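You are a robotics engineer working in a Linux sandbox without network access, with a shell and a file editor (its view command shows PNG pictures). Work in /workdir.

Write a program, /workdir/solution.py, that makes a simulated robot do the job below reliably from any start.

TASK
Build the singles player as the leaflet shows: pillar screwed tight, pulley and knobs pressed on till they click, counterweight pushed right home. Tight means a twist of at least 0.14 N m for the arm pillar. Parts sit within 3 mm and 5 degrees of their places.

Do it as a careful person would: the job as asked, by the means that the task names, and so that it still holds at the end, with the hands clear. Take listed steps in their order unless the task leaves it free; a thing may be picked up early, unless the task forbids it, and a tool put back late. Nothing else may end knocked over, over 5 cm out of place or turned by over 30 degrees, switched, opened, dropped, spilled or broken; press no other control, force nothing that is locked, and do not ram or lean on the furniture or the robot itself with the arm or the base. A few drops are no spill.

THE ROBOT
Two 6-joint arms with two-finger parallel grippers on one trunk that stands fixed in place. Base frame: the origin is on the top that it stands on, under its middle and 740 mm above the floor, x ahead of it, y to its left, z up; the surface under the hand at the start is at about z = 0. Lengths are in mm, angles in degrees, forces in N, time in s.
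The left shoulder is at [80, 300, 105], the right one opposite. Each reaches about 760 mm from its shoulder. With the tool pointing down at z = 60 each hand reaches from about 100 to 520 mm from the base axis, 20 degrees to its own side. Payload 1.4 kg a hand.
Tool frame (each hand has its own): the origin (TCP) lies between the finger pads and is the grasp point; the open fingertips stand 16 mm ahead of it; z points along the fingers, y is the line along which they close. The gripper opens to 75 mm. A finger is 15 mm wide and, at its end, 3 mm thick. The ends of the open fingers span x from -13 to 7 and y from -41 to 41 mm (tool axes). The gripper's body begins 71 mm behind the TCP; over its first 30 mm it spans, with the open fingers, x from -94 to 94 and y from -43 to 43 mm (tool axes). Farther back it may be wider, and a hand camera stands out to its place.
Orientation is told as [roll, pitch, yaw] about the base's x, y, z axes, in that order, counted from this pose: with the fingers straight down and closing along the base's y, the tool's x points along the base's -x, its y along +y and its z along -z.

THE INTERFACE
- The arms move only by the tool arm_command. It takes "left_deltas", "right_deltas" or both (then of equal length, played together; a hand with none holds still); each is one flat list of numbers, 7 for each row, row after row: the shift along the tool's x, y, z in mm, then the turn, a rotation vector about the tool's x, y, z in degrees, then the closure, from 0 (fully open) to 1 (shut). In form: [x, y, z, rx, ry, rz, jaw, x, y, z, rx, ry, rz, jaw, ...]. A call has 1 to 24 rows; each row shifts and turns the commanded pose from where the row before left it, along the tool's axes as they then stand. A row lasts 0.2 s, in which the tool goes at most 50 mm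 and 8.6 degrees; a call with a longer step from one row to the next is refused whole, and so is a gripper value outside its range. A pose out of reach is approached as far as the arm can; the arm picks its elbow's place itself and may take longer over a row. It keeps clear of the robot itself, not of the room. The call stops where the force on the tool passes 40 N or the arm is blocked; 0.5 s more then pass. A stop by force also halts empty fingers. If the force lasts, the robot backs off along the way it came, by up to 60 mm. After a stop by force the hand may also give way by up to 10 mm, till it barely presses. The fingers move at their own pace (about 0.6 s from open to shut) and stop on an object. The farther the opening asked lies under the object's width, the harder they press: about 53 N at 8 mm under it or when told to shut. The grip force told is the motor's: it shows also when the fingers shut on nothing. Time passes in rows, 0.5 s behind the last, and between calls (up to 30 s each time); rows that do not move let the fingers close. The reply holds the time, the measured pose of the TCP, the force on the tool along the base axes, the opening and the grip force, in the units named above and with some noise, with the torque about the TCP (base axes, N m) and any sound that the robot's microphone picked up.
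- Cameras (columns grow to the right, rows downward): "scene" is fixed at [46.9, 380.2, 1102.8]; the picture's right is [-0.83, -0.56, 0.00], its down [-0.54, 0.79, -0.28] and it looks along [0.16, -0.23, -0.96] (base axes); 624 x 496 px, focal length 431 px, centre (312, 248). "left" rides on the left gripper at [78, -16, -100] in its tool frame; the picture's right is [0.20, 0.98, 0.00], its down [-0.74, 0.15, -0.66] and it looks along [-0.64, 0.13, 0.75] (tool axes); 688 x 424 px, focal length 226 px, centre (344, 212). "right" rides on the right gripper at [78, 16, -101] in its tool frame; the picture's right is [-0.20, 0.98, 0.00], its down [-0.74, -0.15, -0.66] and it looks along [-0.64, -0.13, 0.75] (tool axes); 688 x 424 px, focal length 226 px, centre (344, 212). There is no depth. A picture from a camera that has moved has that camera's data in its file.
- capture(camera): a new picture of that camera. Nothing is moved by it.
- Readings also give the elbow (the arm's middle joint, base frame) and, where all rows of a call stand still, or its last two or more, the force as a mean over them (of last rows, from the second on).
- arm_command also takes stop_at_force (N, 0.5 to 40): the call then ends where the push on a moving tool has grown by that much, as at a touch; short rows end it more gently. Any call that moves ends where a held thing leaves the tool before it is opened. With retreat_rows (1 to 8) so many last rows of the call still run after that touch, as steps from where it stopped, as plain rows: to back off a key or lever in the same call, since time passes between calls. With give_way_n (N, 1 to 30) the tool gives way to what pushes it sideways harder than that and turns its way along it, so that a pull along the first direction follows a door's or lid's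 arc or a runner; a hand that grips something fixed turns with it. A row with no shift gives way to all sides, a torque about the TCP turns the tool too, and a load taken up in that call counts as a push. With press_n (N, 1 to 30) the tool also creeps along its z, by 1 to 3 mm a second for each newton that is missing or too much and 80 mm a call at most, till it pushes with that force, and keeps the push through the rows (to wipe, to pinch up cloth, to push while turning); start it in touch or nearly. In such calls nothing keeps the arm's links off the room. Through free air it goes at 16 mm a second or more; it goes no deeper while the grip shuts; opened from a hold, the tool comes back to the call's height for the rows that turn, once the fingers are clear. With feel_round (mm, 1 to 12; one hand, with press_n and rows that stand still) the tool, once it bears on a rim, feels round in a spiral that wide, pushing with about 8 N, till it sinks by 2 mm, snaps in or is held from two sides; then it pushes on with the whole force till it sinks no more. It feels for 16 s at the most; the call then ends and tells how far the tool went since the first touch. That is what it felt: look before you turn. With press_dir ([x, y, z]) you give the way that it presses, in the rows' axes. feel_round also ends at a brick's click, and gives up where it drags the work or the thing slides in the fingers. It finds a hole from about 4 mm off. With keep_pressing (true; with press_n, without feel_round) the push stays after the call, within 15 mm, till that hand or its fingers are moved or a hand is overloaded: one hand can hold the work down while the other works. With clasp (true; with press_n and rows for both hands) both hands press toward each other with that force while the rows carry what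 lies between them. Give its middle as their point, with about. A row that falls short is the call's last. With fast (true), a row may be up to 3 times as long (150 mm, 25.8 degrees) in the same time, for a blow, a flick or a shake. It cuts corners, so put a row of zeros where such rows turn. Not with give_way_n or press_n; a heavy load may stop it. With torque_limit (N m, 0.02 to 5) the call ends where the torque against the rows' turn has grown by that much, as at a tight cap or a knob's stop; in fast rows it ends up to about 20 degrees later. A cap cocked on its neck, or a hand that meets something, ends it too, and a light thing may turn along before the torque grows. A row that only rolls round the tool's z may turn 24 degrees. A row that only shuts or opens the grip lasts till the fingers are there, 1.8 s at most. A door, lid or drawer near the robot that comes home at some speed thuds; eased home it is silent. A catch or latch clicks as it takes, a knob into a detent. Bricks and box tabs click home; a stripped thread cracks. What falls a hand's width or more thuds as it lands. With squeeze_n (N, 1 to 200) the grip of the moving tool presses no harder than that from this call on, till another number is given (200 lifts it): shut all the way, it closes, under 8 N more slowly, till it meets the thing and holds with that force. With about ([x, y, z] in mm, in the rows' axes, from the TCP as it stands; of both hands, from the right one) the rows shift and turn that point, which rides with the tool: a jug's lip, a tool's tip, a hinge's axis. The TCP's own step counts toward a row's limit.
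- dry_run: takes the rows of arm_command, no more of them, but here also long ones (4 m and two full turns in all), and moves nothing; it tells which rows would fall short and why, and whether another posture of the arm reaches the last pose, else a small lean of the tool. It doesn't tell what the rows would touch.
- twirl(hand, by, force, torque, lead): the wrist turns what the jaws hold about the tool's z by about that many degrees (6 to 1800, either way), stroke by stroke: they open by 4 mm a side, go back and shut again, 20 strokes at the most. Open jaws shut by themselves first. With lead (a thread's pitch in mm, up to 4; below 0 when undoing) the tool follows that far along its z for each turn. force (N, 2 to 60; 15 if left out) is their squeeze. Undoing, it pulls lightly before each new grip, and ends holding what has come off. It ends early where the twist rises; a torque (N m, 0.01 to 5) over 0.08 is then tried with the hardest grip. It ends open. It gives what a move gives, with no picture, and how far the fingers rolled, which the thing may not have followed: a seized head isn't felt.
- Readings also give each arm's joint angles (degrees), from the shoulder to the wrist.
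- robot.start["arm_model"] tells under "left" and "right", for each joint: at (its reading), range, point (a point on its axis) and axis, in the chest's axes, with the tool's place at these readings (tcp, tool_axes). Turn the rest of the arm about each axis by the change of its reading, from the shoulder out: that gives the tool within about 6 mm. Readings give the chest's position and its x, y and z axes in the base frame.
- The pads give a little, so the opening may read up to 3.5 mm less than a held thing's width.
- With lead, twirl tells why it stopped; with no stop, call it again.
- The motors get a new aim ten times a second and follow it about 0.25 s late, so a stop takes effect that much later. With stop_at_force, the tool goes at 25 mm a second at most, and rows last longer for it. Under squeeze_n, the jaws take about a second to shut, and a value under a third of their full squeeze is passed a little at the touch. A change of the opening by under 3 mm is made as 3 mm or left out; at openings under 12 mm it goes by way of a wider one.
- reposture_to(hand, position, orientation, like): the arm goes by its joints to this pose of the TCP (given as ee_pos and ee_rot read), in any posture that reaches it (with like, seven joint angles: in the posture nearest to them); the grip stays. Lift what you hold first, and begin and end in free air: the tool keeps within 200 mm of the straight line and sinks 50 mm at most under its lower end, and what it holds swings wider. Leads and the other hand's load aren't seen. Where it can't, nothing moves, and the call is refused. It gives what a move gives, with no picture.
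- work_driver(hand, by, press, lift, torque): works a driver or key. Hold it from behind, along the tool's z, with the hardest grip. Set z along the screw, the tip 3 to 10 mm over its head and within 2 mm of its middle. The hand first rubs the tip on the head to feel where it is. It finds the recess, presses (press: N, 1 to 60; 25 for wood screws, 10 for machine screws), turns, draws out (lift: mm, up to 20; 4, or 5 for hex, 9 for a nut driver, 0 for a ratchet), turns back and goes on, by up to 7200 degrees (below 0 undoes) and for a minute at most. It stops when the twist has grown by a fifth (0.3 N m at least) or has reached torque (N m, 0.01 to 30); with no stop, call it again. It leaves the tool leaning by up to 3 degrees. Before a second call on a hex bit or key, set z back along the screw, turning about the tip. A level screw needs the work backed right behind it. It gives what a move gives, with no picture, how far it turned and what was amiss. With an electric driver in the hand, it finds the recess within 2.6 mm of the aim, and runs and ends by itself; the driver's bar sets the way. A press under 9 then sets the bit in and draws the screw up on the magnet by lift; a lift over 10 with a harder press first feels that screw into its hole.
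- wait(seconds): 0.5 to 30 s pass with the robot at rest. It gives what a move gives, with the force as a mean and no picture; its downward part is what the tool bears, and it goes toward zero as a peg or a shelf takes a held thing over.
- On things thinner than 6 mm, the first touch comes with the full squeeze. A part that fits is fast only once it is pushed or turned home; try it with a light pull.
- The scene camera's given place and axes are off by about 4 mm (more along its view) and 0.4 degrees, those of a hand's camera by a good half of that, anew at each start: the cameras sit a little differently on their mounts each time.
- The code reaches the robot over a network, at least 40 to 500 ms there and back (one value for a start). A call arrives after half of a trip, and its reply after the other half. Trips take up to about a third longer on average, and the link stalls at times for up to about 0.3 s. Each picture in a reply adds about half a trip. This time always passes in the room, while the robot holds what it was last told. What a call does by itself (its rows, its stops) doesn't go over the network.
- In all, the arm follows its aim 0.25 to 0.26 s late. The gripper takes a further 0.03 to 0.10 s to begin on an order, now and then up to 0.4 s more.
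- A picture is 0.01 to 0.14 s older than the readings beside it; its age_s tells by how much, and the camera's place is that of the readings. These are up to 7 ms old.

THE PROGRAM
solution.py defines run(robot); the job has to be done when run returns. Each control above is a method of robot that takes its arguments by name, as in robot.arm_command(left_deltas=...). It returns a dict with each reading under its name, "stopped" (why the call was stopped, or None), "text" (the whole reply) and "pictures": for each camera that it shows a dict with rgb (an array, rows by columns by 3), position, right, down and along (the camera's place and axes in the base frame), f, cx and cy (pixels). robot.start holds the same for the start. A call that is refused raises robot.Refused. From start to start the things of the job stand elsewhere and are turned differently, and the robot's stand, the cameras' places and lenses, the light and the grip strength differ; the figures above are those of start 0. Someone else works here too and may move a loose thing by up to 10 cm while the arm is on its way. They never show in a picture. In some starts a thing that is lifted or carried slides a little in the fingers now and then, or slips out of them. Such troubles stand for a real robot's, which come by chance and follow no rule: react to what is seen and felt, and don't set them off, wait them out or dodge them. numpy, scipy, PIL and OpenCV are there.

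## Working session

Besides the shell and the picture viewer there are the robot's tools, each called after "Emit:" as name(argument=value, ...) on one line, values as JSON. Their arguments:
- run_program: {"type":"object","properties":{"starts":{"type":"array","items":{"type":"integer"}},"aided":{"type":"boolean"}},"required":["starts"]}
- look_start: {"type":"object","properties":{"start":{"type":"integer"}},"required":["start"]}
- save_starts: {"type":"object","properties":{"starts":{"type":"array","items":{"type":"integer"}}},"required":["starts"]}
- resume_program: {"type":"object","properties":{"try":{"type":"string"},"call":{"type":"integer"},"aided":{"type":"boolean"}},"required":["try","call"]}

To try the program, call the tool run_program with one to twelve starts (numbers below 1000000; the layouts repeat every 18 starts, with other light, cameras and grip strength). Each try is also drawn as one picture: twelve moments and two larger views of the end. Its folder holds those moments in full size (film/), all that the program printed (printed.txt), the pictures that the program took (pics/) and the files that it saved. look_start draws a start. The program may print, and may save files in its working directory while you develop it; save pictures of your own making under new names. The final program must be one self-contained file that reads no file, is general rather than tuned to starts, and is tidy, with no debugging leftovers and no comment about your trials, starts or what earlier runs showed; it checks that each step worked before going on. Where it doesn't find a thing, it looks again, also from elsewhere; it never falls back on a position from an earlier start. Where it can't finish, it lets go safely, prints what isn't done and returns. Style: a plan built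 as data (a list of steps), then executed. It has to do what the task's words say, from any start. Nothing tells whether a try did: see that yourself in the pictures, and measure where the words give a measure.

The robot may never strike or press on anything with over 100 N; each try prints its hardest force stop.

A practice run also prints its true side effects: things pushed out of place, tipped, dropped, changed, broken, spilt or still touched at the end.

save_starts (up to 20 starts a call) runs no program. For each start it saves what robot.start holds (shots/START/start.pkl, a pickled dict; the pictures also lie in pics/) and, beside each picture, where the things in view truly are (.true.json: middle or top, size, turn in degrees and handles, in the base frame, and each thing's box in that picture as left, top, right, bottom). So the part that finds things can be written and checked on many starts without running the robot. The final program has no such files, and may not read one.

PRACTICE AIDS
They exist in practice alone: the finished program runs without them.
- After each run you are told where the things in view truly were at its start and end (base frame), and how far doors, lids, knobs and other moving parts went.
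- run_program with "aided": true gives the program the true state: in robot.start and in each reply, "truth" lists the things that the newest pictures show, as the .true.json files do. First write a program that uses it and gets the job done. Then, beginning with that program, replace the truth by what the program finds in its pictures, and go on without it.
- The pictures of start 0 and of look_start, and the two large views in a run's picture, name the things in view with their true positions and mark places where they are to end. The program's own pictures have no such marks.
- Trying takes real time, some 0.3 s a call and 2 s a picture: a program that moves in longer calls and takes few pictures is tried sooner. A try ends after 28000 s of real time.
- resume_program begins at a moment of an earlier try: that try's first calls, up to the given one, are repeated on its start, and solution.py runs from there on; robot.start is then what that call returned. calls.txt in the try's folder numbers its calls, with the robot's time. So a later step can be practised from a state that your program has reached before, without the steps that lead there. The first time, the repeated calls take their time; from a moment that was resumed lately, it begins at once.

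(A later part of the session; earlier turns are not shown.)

View /workdir/runs/027_start147/film.png

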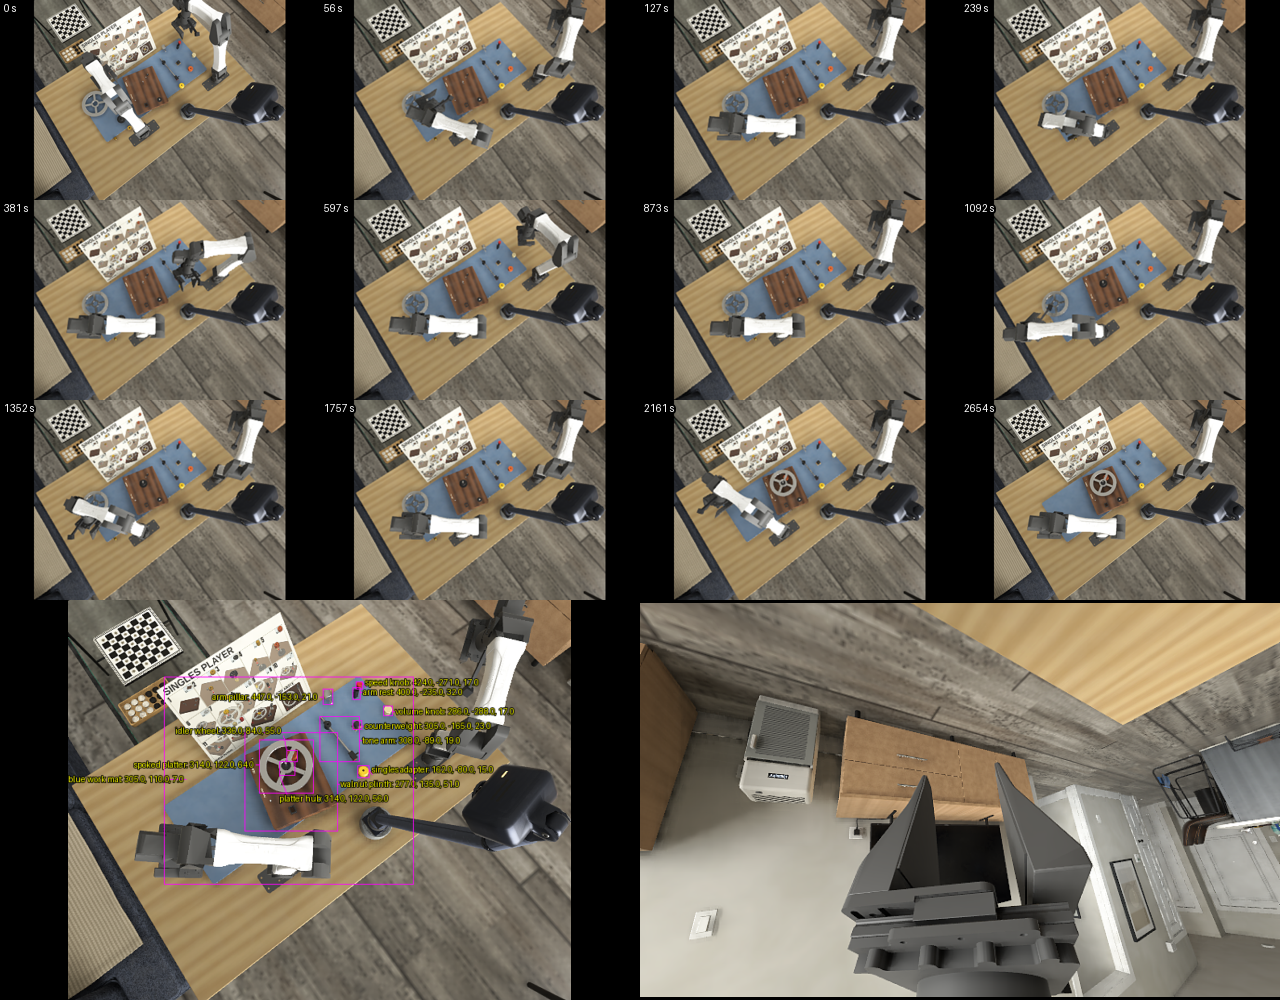

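```bash
cd /workdir; ls; wc -l src/*; cat src/g_plan.py
```

```text
__pycache__
build.sh
dev
pics
runs
shots
solution.py
src
start0
   277 src/a_geom.py
   150 src/b_kit.py
   213 src/c_sight.py
   315 src/d_arm.py
   300 src/e_cell.py
   263 src/f_find.py
   256 src/g_plan.py
   484 src/h_job.py
  2258 total


# ---------------------------------------------------------------- planning grips and the way of a part to its seat

SLACK = 11.         # how much wider than a part the fingers stand as they come and go
SNUG = .55          # the share of that, and of the other clearances, that has to do in a tight spot
HOVER = 42.         # how far above its grip the hand stops to look at a part
STANDOFF = 11.5     # how far short of the first touch it stops to look at a seat
AFAR = (0, 90, 75, 90, 0)       # a posture, but for its azimuth, with the hand well away from the robot
STEEPEST = np.cos(np.radians(54))
ACROSS = ry(-90)                # turns the tool to point at a part's axis from its x side
COST = attrgetter('cost')
Approach = namedtuple('Approach', 'way reach force')    # from where and how far the hand comes, and how hard it pushes
FROM_ABOVE = Approach(UP, HOVER, 0)


def bite(part, lean):
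    """The tool's pose on a part, leaning so from its axis: as deep as what lies under the part allows."""
    low, high = part.band
    for height, depth in itertools.product((.5, .6, .7, .8), np.arange(5, 14.1, .5)):
        G = shift(z=low + (high - low) * (height if abs(lean) < 90 else 1 - height)) @ ry(lean + 180) @ shift(z=-depth)
        tips = move(G, FINGER)
        if ((abs(lean) > 60 or tips[:, 2].min() > low + 1.7) and (abs(lean) < 120 or tips[:, 2].max() < high - 1.7)
                and (not 35 < abs(lean) < 145 or (-np.sign(lean) * tips[:, 0]).max() < part.width(0) / 2 - part.spare)):
            return G
    return None


def squared(part, X):
    """The pose of a round part, turned about its axis so that its y is level."""
    return X if part.folds or abs(X[2, 2]) > .9999 else X @ rz(heading(X[2, :2]))


@dataclass(eq=False)
class Hold:
    """One way for an arm to have a part at some pose."""
    arm: Arm
    pose: np.ndarray    # the part's
    grip: np.ndarray    # the tool's, in the part's frame
    width: float
    approach: Approach = FROM_ABOVE
    ease: float = 1.    # the share of the usual clearances that it has
    cost: float = 0.

    @property
    def tool(self):
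        return self.pose @ self.grip

    def before(self, share=1.):
        """The tool's pose on its approach, at that share of the way back."""
        return shift(*self.approach.way * self.approach.reach * share) @ self.tool

    @property
    def opening(self):
        return min(OPEN, self.width + SLACK * self.ease)


class Planner:
    """Finds the next carry for a step: to the seat if that can be done, else to where the part can be taken anew."""

    def __init__(self, cell, step, shunned=()):
        self.cell, self.step, self.part, self.shunned = cell, step, step.part, shunned
        self.obstacles = {arm: cell.obstacles(arm, self.part, parked=True) for arm in cell.arms}
        bites = ((lean, bite(self.part, lean)) for lean in np.arange(-172.5, 180.1, 7.5))
        self.bites = {lean: G for lean, G in bites if G is not None}
        self.fits, self.known, self.questions = cache(self.fits), {}, 0

    def fits(self, hold):
        """Whether the hand is clear there and on its approach."""
        arm, own, others = hold.arm, Obstacles(placed(self.part.solids, hold.pose)), self.obstacles[hold.arm]
        if hold.ease == 1 and self.failures(hold) > 1:
            return False
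        postures = []
        for share in (0, 1, .5):
            q = arm.solve(hold.before(share), 1.5 if share else 2.5)
            if q is None or q[2] < STRETCHED * hold.ease:
                return False
            hand, links = arm.body(q, hold.opening)
            for obstacles, movers, gap in ((others, hand[:2], 1), (own, hand, 2), (others, hand[2:], 5),
                                           (others, links[1:], 8), (Obstacles(links[:2]), hand, 2 - LEEWAY)):
                gap = min(gap, gap * hold.ease)
                if obstacles.room(movers, gap, gap) < gap:
                    return False
            postures.append(q)
        there, above, between = postures
        last = [above, between, there, there + arm.strain_for(-hold.approach.way * hold.approach.force, there)]
        if (last[-1] < LOW).any() or (last[-1] > HIGH).any():
            return False
        inward = shift(*unit(arm.foot - hold.tool[:2, 3]) * LEEWAY * hold.ease)
        last += [np.clip(arm.solve(inward @ arm.tool(q), -np.inf), LOW + 1, HIGH - 1) for q in (there, above)]
        if not any(arm.cramped(q) for q in last):
            return True
        self.cell.park(self.cell.other(arm))
        stations = [arm.q, np.r_[arm.q[0], AFAR], np.r_[above[0], AFAR], raised(arm, above, 60)]
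        self.questions += 1
        return self.questions < 250 and arm.allows(
            [*(q for a, b in zip(stations, stations[1:]) for q in np.linspace(a, b, 5)[1:]), *last], len(last))

    def failures(self, hold):
        """How often something went wrong at a hold like this one."""
        T = hold.tool
        return sum(norm(untwist(inv(bad) @ shift(z=bad[2, 3] - T[2, 3]) @ T)) < 25 for bad in self.shunned)

    def awkwardness(self, hold):
        """What speaks against a hold: joints near their limits, a lean, a finger by the mat's edge, failures there."""
        arm, T, slack = hold.arm, hold.tool, np.inf
        for pose in (T, hold.before()):
            q = arm.solve(pose) if norm(pose[:2, 3] - arm.foot) < 680 else None
            if q is None:
                return np.inf
            slack = np.minimum(slack, np.minimum(q - LOW, HIGH - q))
        dots = dots_of(placed(fingers(hold.opening), T))
        by_edge = np.clip(self.cell.on_mat(dots[dots[:, 2] < MAT_TOP]).max(initial=-6) + 6, 0, 5)
        return ((1, 1, 3, 1, 1, 1) @ np.exp(-slack / 7) + 2 * abs(T[2, 1]) + 2 * (T[2, 0] + .15) ** 2
                + .5 * by_edge + 3 * self.failures(hold))

    def grips(self, leans, ease):
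        """The ways to take the part, each as its kind, the tool's pose, the width and a cost."""
        part, length = self.part, self.part.band[1]
        for side in part.sides or range(0, 360, 15):
            for lean in leans or self.bites:
                grip = rz(side) @ self.bites[lean] @ shift(z=4 * (ease - 1))
                yield (lean, side * bool(part.folds)), grip, part.width(side), 0
            for flip in (90, -90) * (len(part.solids) == 1 and not leans):
                yield ('by its ends', flip), rz(side) @ shift(11.5, 0, length / 2) @ ACROSS @ rz(flip), length, 3

    def holds(self, poses, approach=FROM_ABOVE, leans=None, ease=1.):
        """The holds within reach for any of the poses (each comes with a cost): kind by kind, the cheapest first."""
        kinds = {}
        for (X, extra), (kind, grip, width, cost) in itertools.product(poses, self.grips(leans, ease)):
            T = X @ grip
            for arm in self.cell.arms * bool(T[2, 2] < -STEEPEST and abs(T[2, 1]) < .6):
                hold = Hold(arm, X, grip, width, approach, ease)
                hold.cost = extra + cost + self.awkwardness(hold)
                if np.isfinite(hold.cost):
                    kinds.setdefault((arm.name, kind), []).append(hold)
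        return {kind: sorted(holds, key=COST) for kind, holds in kinds.items()}

    def match(self, *choices):
        """The cheapest holds of one kind that fit, one from each choice; those that don't fit are struck off."""
        while True:
            rows = [[choice.get(kind) for choice in choices] for kind in choices[0]]
            row = min(filter(all, rows), key=lambda row: sum(holds[0].cost for holds in row), default=[])
            misfits = next((holds for holds in row if not self.fits(holds[0])), None)
            if misfits is None:
                return [holds[0] for holds in row]
            del misfits[0]

    def seatings(self):
        step, seat = self.step, self.cell.plinth @ self.step.seat
        poses = [(seat @ rz(360 * k / self.part.folds), 0) for k in range(self.part.folds)] or [(seat, 0)]
        for force, ease in itertools.product((step.force + 5, 0), (1, SNUG)):
            holds = self.holds(poses, Approach(seat[:3, 2], step.travel + STANDOFF, force), ease=ease)
            if self.match(holds):
                return holds
        raise Trouble(f'no hand can get at the seat of the {self.part.name}')

    def strokes(self):
        """The holds, 10 degrees apart, of the longest clockwise stroke round the part in its seat."""
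        seat, width, best = self.cell.plinth @ self.step.seat, self.part.width(0), (-1e9, [])
        for arm, lean in itertools.product(self.cell.arms, np.arange(-45, 46, 7.5)):
            holds = [Hold(arm, seat, rz(-side) @ self.bites[lean], width, Approach(UP, 24, 3)) for side in range(0, 360, 10)]
            fitting = [arm.solve(hold.tool, 5) is not None and self.fits(hold) for hold in holds]
            for first in np.flatnonzero(fitting):
                n = next(n for n in range(12) if n == 11 or not fitting[(first + n) % 36])
                stroke = (holds * 2)[first:first + n]
                swing = abs(np.diff([arm.solve(hold.tool) for hold in stroke], axis=0)).sum(0)
                best = max(best, (n - abs(lean) / 10 - swing[:5].sum() / 100, stroke), key=lambda pair: pair[0])
        if len(best[1]) < 3:
            raise Trouble(f'no hand has room to turn the {self.part.name}')
        return best[1]

    def pinch(self, short):
        """A hold over the tube, one finger behind the weight, which is so far short, and one before the pivot."""
        X, holds = self.cell.plinth @ self.step.seat @ shift(z=short), []
        between = shift(21.3, 0, (WEIGHT_LENGTH - PIVOT_TO_WEIGHT - short) / 2) @ ACROSS
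        for arm, side, flip in itertools.product(self.cell.arms, range(0, 360, 10), (90, -90)):
            hold = Hold(arm, X, rz(side) @ between @ rz(flip) @ shift(-1.7), OPEN, Approach(UP, 30, 0))
            if hold.tool[2, 2] < -.78:
                holds.append(replace(hold, cost=self.awkwardness(hold) + 8 * (1 + hold.tool[2, 2])))
        for ease, hold in itertools.product((1, SNUG), sorted(holds, key=COST)):
            if np.isfinite(hold.cost) and self.fits(replace(hold, ease=ease)):
                return hold
        raise Trouble(f'no hand has room to push the {self.part.name} home')

    def takings(self, X, ease=1.):
        key = X.tobytes(), ease
            self.known[key] = self.holds([(squared(self.part, X), 0)], ease=ease)

    def tippings(self, X):
        """The holds at which a round part is let go a little short of standing upright at X."""
        key = X.tobytes()
            poses = [(X @ rz(yaw) @ ry(tilt), tilt / 8) for yaw in range(0, 360, 45) for tilt in (8, 16)]
            poses = [(shift(z=self.part.lowest(X) - self.part.lowest(Y)) @ Y, cost) for Y, cost in poses]
            self.known[key] = self.holds(poses if X[2, 2] > .99 and not self.part.folds else [],
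                                         leans=[lean for lean in self.bites if 40 < abs(lean) < 70])

    def rests(self, start, attitude, any_turn=False):
        """Free places to put the part down in that attitude, the handiest first."""
        cell, part = self.cell, self.part
        feet = np.array([arm.foot for arm in cell.arms])
        near = [feet[np.argmin(norm(feet - X[:2, 3]))] for X in (start, cell.plinth @ self.step.seat)]
        spots = np.array(list(itertools.product(range(100, 460, 30), range(-600, 601, 30))), float)
        spots = spots[abs(spots[:, 1] - cell.mat[1, 3]) < TABLE_END - 60]
        awkward = sum(np.square((norm(spots - foot) - 320) / 60) for foot in near) + norm(spots - start[:2, 3]) / 200
        things, used = Obstacles(cell.things(part)), []
        yaws = range(0, 360, 45) if any_turn or attitude[2, 2] < .5 or part.folds else (0,)
        for spot in spots[np.argsort(awkward)]:
            if len(used) < 10 and all(norm(spot - other) > 50 for other in used):
                poses = [cell.laid(part, rz(yaw) @ attitude, spot) for yaw in yaws]
                poses = [X for X in poses if cell.off_edge(part, X, 10) and things.room(placed(part.solids, X), 28) >= 28]
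                used += [spot] * bool(poses)
                yield from poses

    def carry(self, takings, Y):
        return self.match(takings, self.takings(Y)) or self.match(takings, self.tippings(Y))

    def stopover(self, X, takings, seatings):
        """A carry to a place from which one more takes the part to its seat, or else two more."""
        attitudes = [ACROSS] if self.step.how == 'squeeze' else [EYE]
        if X[2, 2] < .7 and self.step.how != 'squeeze':
            attitudes.append(untilted(squared(self.part, X)) if X[2, 2] > -.7 else ACROSS)
        places, good = [Y for attitude in attitudes for Y in self.rests(X, attitude)], []
        for Y in places:
            if self.match(self.takings(Y), seatings):
                good.append(Y)
                if self.carry(takings, Y):
                    return self.carry(takings, Y)
        for Y in places:
            if self.match(takings, self.takings(Y)) and any(self.carry(self.takings(Y), Z) for Z in good):
                return self.carry(takings, Y)
        return []

    def next_carry(self, X):
        """The holds at which to take the part and to let it go, and whether that is in its seat."""
        seatings = self.seatings()
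        for ease in (1, SNUG):
            takings = self.takings(X, ease)
            direct = self.match(takings, seatings)
            carry = direct or self.match(takings) and self.stopover(X, takings, seatings)
            if carry:
                return *carry, bool(direct)
        raise Astray(f'no hand can take the {self.part.name} to its seat')

    def way_out(self, taken):
        """Where to put the part in hand down: where it was taken, if it lay well there."""
        if self.cell.lies_low(self.part, taken.pose):
            return taken
        for Y in self.rests(taken.pose, untilted(taken.pose), any_turn=True):
            if self.fits(replace(taken, pose=Y, approach=FROM_ABOVE)):
                return replace(taken, pose=Y)
        raise Trouble(f'there is no room to put the {self.part.name} down')
```

```bash
cd /workdir; cat src/h_job.py
```

```text
# ---------------------------------------------------------------- taking parts and fitting them

THREAD = 1080.      # how far the pillar turns till it is down


def lined_up(part, X, goal):
    """Of all the poses in which the part would look as at `goal`, the one nearest to X."""
    if part.two_faced and X[:3, 2] @ goal[:3, 2] < 0:
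        goal = goal @ part.flip
    M = inv(goal) @ X
    yaw = heading((M[0, 0] + M[1, 1], M[1, 0] - M[0, 1]))
    return goal @ rz(np.round(yaw * part.folds / 360) * 360 / part.folds if part.folds else yaw)


def offset(part, X, goal):
    """How the part at X is shifted and turned from the goal, along the goal's axes."""
    return untwist(inv(goal) @ lined_up(part, goal, X))


class Builder(Finder):
    def __init__(self, robot):
        super().__init__(robot)
        self.taken = None       # the hold on the part in hand, as it was when the fingers shut
        self.held = None        # that hold as last seen
        self.fast = False       # whether the present step's part is known to be tight, or to go no further
        self.last_at = None     # where that part was last
        self.misled = []        # places where it was thought to be, but could not be seen or taken
        self.shunned = []       # poses of the tool at which something went wrong

    @property
    def clicked(self):
        return self.sounds[-1:] in (['snap'], ['click'])

    @property
    def swung(self):
        """Whether the part in hand has turned in the fingers by more than the hand can safely make up for."""
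        return norm(untwist(inv(self.taken.grip) @ self.held.grip)[3:]) > 25

    # Looking closely

    def inspect(self, view, part, screens=()):
        """Measures how the part sits in the fingers; it takes plain evidence to believe that it has slid or swung."""
        T = self.held.arm.tool(view.q)

        def refit(X, spread, about=T, rounds=COARSE, swell=.005):
            return fit([view], part.solids, X, spread, about, rounds, screens, swell)

        def better(old, new, by):
            return new if new.support * min(1, 1.1 * new.count / max(old.count, 1)) > old.support + by else old

        was = T @ inv(self.held.grip)
        seen = refit(was, (2, 1, 2, .1, .1, .1), T, COARSE if self.held is self.taken else COARSE[4:], .022)
        if part is TONE_ARM:        # the fingers hold its round pivot, so they don't set its turn
            for yaw in (0, -7, 7):
                seen = better(seen, refit(was @ rz(yaw), (1.5, 1.5, 1.5, 1, 1, 4), was), .01)
            was = seen.pose
        seen = better(seen, refit(was, (8, 1.5, 8, .1, .1, .1)), .05)
        pivot = shift(*part.middle(inv(self.taken.grip)))
        starts = [seen.pose] + [T @ shift(z=slide) @ pivot @ ry(swing) @ inv(self.taken.grip @ pivot)
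                                for slide in (0, 7) for swing in range(-60, 61, 20)]
        seen = better(seen, max((refit(X, (6, 1.5, 6, 2, 8, 2)) for X in starts), key=SUPPORT), .1)
        if seen.support < .25:
            raise Trouble(f'the {part.name} is not to be seen in the fingers')
        self.held = replace(self.held, grip=inv(seen.pose) @ T)
        return seen

    def sight_seat(self, view, step, screens):
        """The step's seat as this picture tells it. What has play is no guide to it, unless it bears the seat."""
        model, screens = list(PLINTH), list(screens)
        for done in self.built:
            solids = done.part.solids
            steady = len(solids) - done.part.swinging * ((done.part, step.part) != (TONE_ARM, WEIGHT))
            model += placed(solids[:steady], done.seat)
            screens += [solid.grown(2) for solid in placed(solids[steady:], self.plinth @ done.seat)]
        about = self.plinth @ shift(*step.seat[:3, 3])
        seen = fit([view], model, self.plinth, (5, 5, 4, 1, 1, 1.5), about, screens=screens)
        if seen.support < .52:
            seen = max(seen, *(fit([view], model, shift(*way * 9) @ self.plinth, (6, 6, 4, 1, 1, 4), about, screens=screens)
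                               for way in circle(1, 0, 6)), key=SUPPORT)
        if seen.support < .42:
            raise Adrift('the plinth is not where it was')
        if norm(move(seen.pose @ inv(self.plinth), about[:3, 3])[:2] - about[:2, 3]) > 3.5:
            self.plinth = levelled(seen.pose, PLINTH_TOP)
        return seen.pose @ step.seat

    def sight_both(self, step):
        """Sees the part in hand and its seat in one picture. Gives the tool's pose that would seat it, and the seat."""
        arm, part = self.held.arm, step.part
        view = self.look(arm)
        self.inspect(view, part, placed(PLINTH, self.plinth) + self.assembly())
        seat = self.sight_seat(view, step, placed(self.load(part), arm.tool()))
        return self.aim_for(part, seat), seat

    def check(self, step, arm):
        """Looks at the part on its post or in its socket. Gives its pose and its seat's."""
        part, view = step.part, self.look(arm)
        seat = self.sight_seat(view, step, placed(part.solids, self.loose[part]))
        screens = placed(PLINTH[:1] + placed(self.assembly(), inv(self.plinth)), seat @ inv(step.seat))
        finds = []
        for short in np.arange(0, step.travel, 4):
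            seen = fit([view], part.solids, seat @ shift(z=short), (.8, .8, 4, 1, 1, 3), seat @ shift(z=short),
                       screens=screens, swell=.01)
            possible = offset(part, seen.pose, seat)[2] > -5
            finds.append(Find(self.rated([view], part, seen, screens) * possible, seen.pose, seen.support))
        merit, X, _ = max(finds, key=MERIT)
        if merit < .42:
            raise Astray(f'the {part.name} is not in its place')
        self.loose[part] = self.plinth @ step.seat @ inv(seat) @ X
        return X, seat

    # Taking and putting

    def load(self, part):
        return placed(part.solids, inv(self.held.grip))

    def aim_for(self, part, X):
        """The tool's pose that brings the held part to X, or to a pose as good."""
        arm, grip = self.held.arm, self.held.grip
        return lined_up(part, arm.tool() @ inv(grip), X) @ grip

    def proud(self, part):
        """How far the fingertips reach below the held part: it is let go that far above its seat."""
        T = self.held.arm.tool()
        return np.clip(part.lowest(T @ inv(self.held.grip)) - move(T, FINGER)[:, 2].min() + 1, 0, 4)

    def reach(self, arm, T, load=()):
        q = arm.solve(T, .5)
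        if q is None:
            raise Trouble(f'the {arm.name} arm cannot reach there')
        self.park(self.other(arm))
        self.travel(arm, q, load)

    def hover(self, hold, height=HOVER):
        """Brings the open hand over a hold."""
        hold.arm.jaw = hold.opening
        self.reach(hold.arm, shift(z=height) @ hold.tool)

    def descend(self, arm, goal):
        """Lowers the open fingers round a part."""
        arm.glide(shift(z=12) @ goal, 12)
        arm.glide(goal, 5)
        for _ in range(3):
            if arm.tool()[2, 3] - goal[2, 3] < 4:
                return
            arm.nudge(shift(z=2) @ goal)
        raise Trouble('the fingers have come down on something')

    def withdraw(self, arm, height=HOVER):
        """Lifts the hand straight up, as far as it can; at the end of its reach it draws in as it rises."""
        paths = (arm.straight(shift(z=height * share) @ arm.tool(), step=12) for share in (1, .7, .4))
        return arm.drive(next(filter(None, paths), None) or joint_path(arm, [arm.q, raised(arm, arm.q, height)], 12, 3))

    def grasp(self, part, hold):
        """Shuts the fingers on the part; if they meet something wider, such as its cradle, they try higher up."""
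        arm = hold.arm
        self.descend(arm, hold.tool)
        for lift in (0, 3, 5):
            arm.settle(shift(z=lift) @ hold.tool, 1.3)
            miss = untwist(inv(shift(z=lift) @ hold.tool) @ arm.tool())
            arm.grip(0, squeeze_n=200)
            if arm.width < hold.width - 5:
                break
            if arm.width < hold.width + 2.5:
                self.taken = self.held = replace(hold, grip=hold.grip @ shift(miss[0], 0, miss[2]))
                del self.loose[part]
                return
            arm.grip(hold.opening)
        raise Trouble(f'the {part.name} is not rightly between the fingers')

    def side_views(self, part, hold):
        """A picture with the hand turned aside, if the part lies where one picture can't tell its height and slant."""
        arm, X = hold.arm, hold.pose
        for angle in () if self.lies_low(part, X) and self.off_edge(part, X, 3) else (50, -50):
            q = arm.solve(shift(z=HOVER + 15) @ hold.tool @ rz(angle))
            if q is not None and self.room(arm, q, self.obstacles(arm, parked=True), 10) >= 10:
                with suppress(Trouble):
                    self.reach(arm, arm.tool(q))
                    return [self.look(arm)]
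        return []

    def pick(self, part, hold):
        """Takes the part up, unless a close look shows that it lies otherwise than was planned for."""
        arm, views = hold.arm, self.side_views(part, hold)
        self.hover(hold)
        self.study([*views, self.look(arm)], part)
        change = offset(part, self.loose[part], hold.pose)
        if norm(change[:3]) > 9 or norm(change[3:]) > 11:
            return False
        self.grasp(part, replace(hold, pose=hold.pose @ twist(change)))
        if not self.withdraw(arm):
            raise Trouble(f'the {part.name} did not come up')
        self.inspect(self.look(arm), part)
        return True

    def let_go(self, part, X):
        """Opens the fingers and draws the hand back, leaving the part at X."""
        arm, width = self.held.arm, self.held.width
        self.loose[part], self.taken, self.held = X, None, None
        arm.grip(width + SLACK)
        self.withdraw(arm)

    def put_down(self, part, hold):
        arm = hold.arm
        self.reach(arm, shift(z=HOVER) @ hold.tool, self.load(part))
        self.inspect(self.look(arm), part)
        goal = self.aim_for(part, hold.pose)
        if self.swung or not arm.straight(shift(z=6) @ goal) or arm.solve(goal) is None:
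            goal = hold.tool
        arm.glide(shift(z=6) @ goal, 12)
        arm.settle(shift(z=6) @ goal, 1.5)
        arm.push(goal, -UP, 3, 3)
        arm.ease()
        X = arm.tool() @ inv(self.held.grip)
        self.let_go(part, self.laid(part, untilted(squared(part, X) if X[2, 2] < .7 else X), part.middle(X)))
        self.study([self.look(arm)], part)

    # Fitting

    def offer(self, step, aside):
        """Brings the part to just short of where it first touches. Gives the tool's goal and the way to it."""
        arm = self.held.arm
        goal, seat = self.sight_both(step)
        if self.swung:
            raise Trouble(f'the {step.part.name} has swung in the fingers')
        way, aside = -seat[:3, 2], shift(*seat[:3, :2] @ aside)
        arm.glide(shift(*-way * (step.travel + 8.5)) @ aside @ goal, 6)
        arm.creep(aside @ goal, way, step.travel + 4.5)
        return aside @ self.sight_both(step)[0], way

    def enter(self, step, goal, way):
        """Lets the part find its post or socket under a light push. Gives how far it stays short of its seat."""
        arm = self.held.arm
        free = arm.creep(goal, way, step.travel - 2.5)
        if step.how == 'squeeze':       # turning the hand now would shake the weight off the tube's end
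            if free:
                arm.creep(goal, way, step.stiff + 1.5)
            arm.push(shift(*(goal - arm.tool())[:3, 3] - way * (step.stiff - 3)) @ arm.tool(), way, 3.5)
            arm.ease()
            return (self.sight_both(step)[0] - arm.tool())[:3, 3] @ way
        short = arm.push(goal, way, 4) if free else step.travel
        if short > (step.travel + step.stiff) / 2:
            arm.ease()
            arm.send([arm.aim] * 3, press_n=8, press_dir=(way @ arm.tool()[:3, :3]).tolist(), feel_round=9)
            arm.recentre()
            short = arm.push(goal, way, 4)
        return short

    def press(self, step, goal, way):
        """Pushes the part home. Gives how far it stays short."""
        return 0. if self.clicked else self.held.arm.push(goal, way, step.force, 9 if step.how == 'click' else 2)

    def insert(self, step):
        """Sets the part in hand, which is near its seat, on its post or into its socket and lets it go."""
        arm, part = self.held.arm, step.part
        for aside in ((0, 0), (0, 0), (0, 1.5), (0, -1.5), (1.5, 0), (-1.5, 0)):
            goal, way = self.offer(step, aside)
            short = self.enter(step, goal, way)
            entered = short < (step.travel + step.stiff + self.proud(part)) / 2 and arm.off_line(goal, way) < 7
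            if entered and (step.how in ('press', 'click') or step.how == 'slip' and short > 1.5):
                short = self.press(step, goal, way)
                entered = short < (4 + self.proud(part) if step.how == 'slip' else step.travel - 4)
            arm.ease()
            if entered and arm.off_line(goal, way) < 9:
                return self.let_go(part, self.plinth @ step.seat @ shift(z=max(short, 0)))
            arm.glide(shift(*-way * (step.travel + 8 - short)) @ arm.tool(), 4, 0 * way)
        if part.blind and self.taken.pose[2, 2] < .5:       # as it lay, one end may have been taken for the other
            self.taken, self.held = (replace(hold, pose=hold.pose @ part.flip, grip=inv(part.flip) @ hold.grip)
                                     for hold in (self.taken, self.held))
        raise Trouble(f'the {part.name} does not go on')

    def reseat(self, step):
        """Takes hold of a part that is not quite in its seat, and pushes it home or sets it on anew.

        Tells whether a second look showed that it needs neither.
        """
        part, hold = step.part, self.seating(step)
        self.hover(hold, step.travel + STANDOFF)
        X, seat = self.check(step, hold.arm)
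        if self.known_fast(step) and self.sits_right(step, X, seat):
            return True
        self.grasp(part, replace(hold, pose=lined_up(part, hold.pose, X)))
        _, _, short, _, _, yaw = offset(part, X, seat)
        askew = part is TONE_ARM and abs(yaw) > 2.5       # its tube lies on the rest or beside it
        if not askew:
            short = self.press(step, self.aim_for(part, seat), -seat[:3, 2])
            hold.arm.ease()
        self.fast = short < 1 and not askew
        if askew or step.how == 'slip' and short > 2 + self.proud(part) or step.how == 'click' and not self.clicked:
            self.withdraw(hold.arm, step.travel + 8 - max(short, 0))
            self.insert(step)
        else:
            self.let_go(part, self.plinth @ step.seat @ shift(z=max(short, 0)))
        return False

    def stroke(self, hold, seat, span, squeeze, torque, pace):
        """Grips the pillar and turns it by the span, or till the twist rises by that torque. Gives how far it got."""
        arm = hold.arm
        arc = [arm.solve(seat @ rz(-angle) @ hold.grip, .3) for angle in np.linspace(0, span, int(span / pace) + 1)]
        if any(q is None for q in arc):
            raise Trouble(f'the {arm.name} arm cannot turn there')
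        arm.settle(seat @ hold.grip, 1.5)
        arm.grip(0, squeeze_n=squeeze)
        if abs(arm.width - hold.width + 1) > 4:
            raise Trouble('the pillar is not between the fingers')
        stopped = not arm.drive(arc[1:], arm.strain_for(-3 * UP, arm.q), torque_limit=torque)
        back = np.argmin(norm(np.array(arc) - arm.q))
        arm.ease()
        arm.grip(hold.width + 8, squeeze_n=200)
        arm.drive(arc[back::-1][::int(8 / pace)] + arc[:1])
        return back * span / (len(arc) - 1), stopped

    def screw(self, step):
        """Runs the pillar down with a light grip, tightens it with a firm one, and tries whether it is tight."""
        stroke = Planner(self, step).strokes()
        hold, span, turned, self.fast = stroke[0], 10 * (len(stroke) - 1), 0, False
        self.hover(hold, 24)
        seat = shift(z=3) @ self.check(step, hold.arm)[1]
        self.descend(hold.arm, seat @ hold.grip)
        while not self.fast and turned < 2 * THREAD:
            angle, stopped = self.stroke(hold, seat, span, 15, .1, 8)
            turned += max(angle, 30)
            if stopped or turned > THREAD + 60:
                turned += self.stroke(hold, seat, min(span, 45), 200, .3, 2.5)[0]
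                angle, stopped = self.stroke(hold, seat, min(span, 25), 200, .17, 2.5)
                self.fast = stopped and angle < 15
        hold.arm.grip(hold.width + SLACK)
        self.withdraw(hold.arm)

    def squeeze(self, step):
        """Pushes the weight home between the fingers, the other one bearing on the tone arm's pivot."""
        part = step.part
        planned = np.clip(offset(part, self.loose[part], self.plinth @ step.seat)[2], 0, step.travel - 2)
        hold = Planner(self, step, self.shunned).pinch(planned)
        arm = hold.arm
        self.hover(hold, 30)
        X, seat = self.check(step, arm)
        short, home = offset(part, X, seat)[2], PIVOT_TO_WEIGHT + WEIGHT_LENGTH

        def astride(gap):
            return seat @ shift(z=(gap + planned) / 2) @ hold.grip

        self.descend(arm, astride(short))
        arm.settle(astride(short), 1.3)
        for gap in np.linspace(short, 0, 5)[1:]:
            arm.jaw = home + gap - 2
            arm.glide(astride(gap), 3, np.zeros(3))
        arm.grip(0, squeeze_n=45)
        self.fast = abs(arm.width - home + 1.5) < 2.5
        arm.grip(home + SLACK, squeeze_n=200)
        self.withdraw(arm)

    # The course of a step

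    def seating(self, step):
        planner = Planner(self, step, self.shunned)
        return planner.match(planner.seatings())[0]

    def on_post(self, step, X):
        miss = offset(step.part, X, self.plinth @ step.seat)
        return norm(miss[:2]) < 5 and -4 < miss[2] < step.travel + 1 and norm(miss[3:5]) < 8

    def known_fast(self, step):
        return self.clicked if step.how == 'click' else self.fast

    def sits_right(self, step, X, seat):
        _, _, short, _, _, yaw = offset(step.part, X, seat)
        return abs(yaw) < 3.5 and (short < 3 if self.known_fast(step) else short < 2 and step.how in ('slip', 'press'))

    def bring(self, step):
        """Carries the part to its seat, or to where it can be taken in a way that suits the seat."""
        part = step.part
        take, put, final = Planner(self, step, self.shunned).next_carry(self.loose[part])
        if not self.pick(part, take):
            return
        self.fast = False
        if final:
            self.reach(put.arm, put.pose @ shift(z=step.travel + STANDOFF) @ put.grip, self.load(part))
            self.insert(step)
        else:
            self.put_down(part, put)

    def finish(self, step):
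        """Checks the part in its seat and does what it still needs. Tells whether it needed nothing."""
        place = step.part.middle(self.plinth @ step.seat)
        arm = min(self.arms, key=lambda arm: norm(arm.tool()[:3, 3] - place))
        if norm(arm.tool()[:3, 3] - place) > 110:
            hold = self.seating(step)
            arm = hold.arm
            self.hover(hold, max(HOVER, step.travel + STANDOFF))
        remedy = {'screw': self.screw, 'squeeze': self.squeeze}.get(step.how, self.reseat)
        return self.sits_right(step, *self.check(step, arm)) or bool(remedy(step))

    def recover(self, step, trouble):
        """Gets the hands free again after trouble; a part that is still held goes back to where it was."""
        part = step.part
        arm = max(self.arms, key=lambda arm: abs(arm.q - PARKED).max())
        lying = part in self.loose and not self.on_post(step, self.loose[part])
        if not isinstance(trouble, Astray):
            self.shunned.append(arm.tool())
        elif lying:
            self.misled.append(self.last_at)
        if isinstance(trouble, Astray) or lying and len(self.shunned) > 1:
            self.loose.pop(part, None)
        if self.held and abs(arm.width - self.held.width) > 7:
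            self.last_at, self.taken, self.held = arm.tool()[:3, 3], None, None
            if norm(self.last_at - (self.plinth @ step.seat)[:3, 3]) < 70:
                self.loose[part] = self.plinth @ step.seat
        if not self.held:
            arm.grip(max(arm.width + SLACK * SNUG, arm.jaw), squeeze_n=200)
        if arm.tool()[2, 3] < 140 and not self.withdraw(arm) and arm.stopped:
            raise Trouble(f'the {arm.name} arm was stopped as it drew back')
        if isinstance(trouble, Adrift):
            self.refind_plinth()
        if self.held:
            self.put_down(part, Planner(self, step).way_out(self.taken))

    def advance(self, step):
        """Does the next thing that the step needs. Tells whether the step is done."""
        part = step.part
        if part not in self.loose:
            mirages = [a for a, b in itertools.combinations(self.misled, 2) if norm(a - b) < 40]
            self.seek([part], None if mirages else self.last_at, mirages=mirages)
        if part not in self.loose:
            self.loose = {}
            self.seek([other for other in PARTS if all(other is not done.part for done in self.built)])
        if part not in self.loose:
            raise Astray(f'the {part.name} is nowhere to be seen')
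        self.last_at = part.middle(self.loose[part])
        if self.on_post(step, self.loose[part]):
            return self.finish(step)
        self.bring(step)
        return False

    def carry_out(self, step):
        """Works at a step till it is done; it gives up after too much trouble, or the same trouble too often."""
        troubles, pending = [], None
        self.fast, self.last_at, self.misled, self.shunned = False, None, [], []
        self.sounds.clear()
        for _ in range(32):
            try:
                if pending:
                    self.recover(step, pending)
                    if troubles.count(str(pending)) > 5:
                        break
                pending = None
                if self.advance(step):
                    del self.loose[step.part]
                    self.built.append(step)
                    return
            except Trouble as trouble:
                troubles, pending = [*troubles, str(trouble)], trouble
        raise Trouble(troubles[-1] if troubles else f'the {step.part.name} does not seat')

    def prepare(self):
        self.get_bearings()
        self.calibrate()
        self.seek(PARTS, known=self.views)

    def clear_hands(self):
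        """Sets down what may still be held, and draws both arms back."""
        if self.held:
            arm = self.held.arm
            with suppress(Trouble):
                arm.push(shift(z=-arm.tool()[2, 3]) @ arm.tool(), -UP, 3)
            arm.grip(self.held.opening)
            self.withdraw(arm)
        for arm in self.arms:
            with suppress(Trouble):
                self.park(arm)


def run(robot):
    builder = Builder(robot)
    try:
        builder.prepare()
        for step in PLAN:
            builder.carry_out(step)
    except (Trouble, robot.Refused) as trouble:
        left = ', '.join(step.part.name for step in PLAN if step not in builder.built)
        print(f'Stopped, as {trouble}. Not fitted: {left}.')
    if builder.leaflet is not None:
        builder.clear_hands()
```

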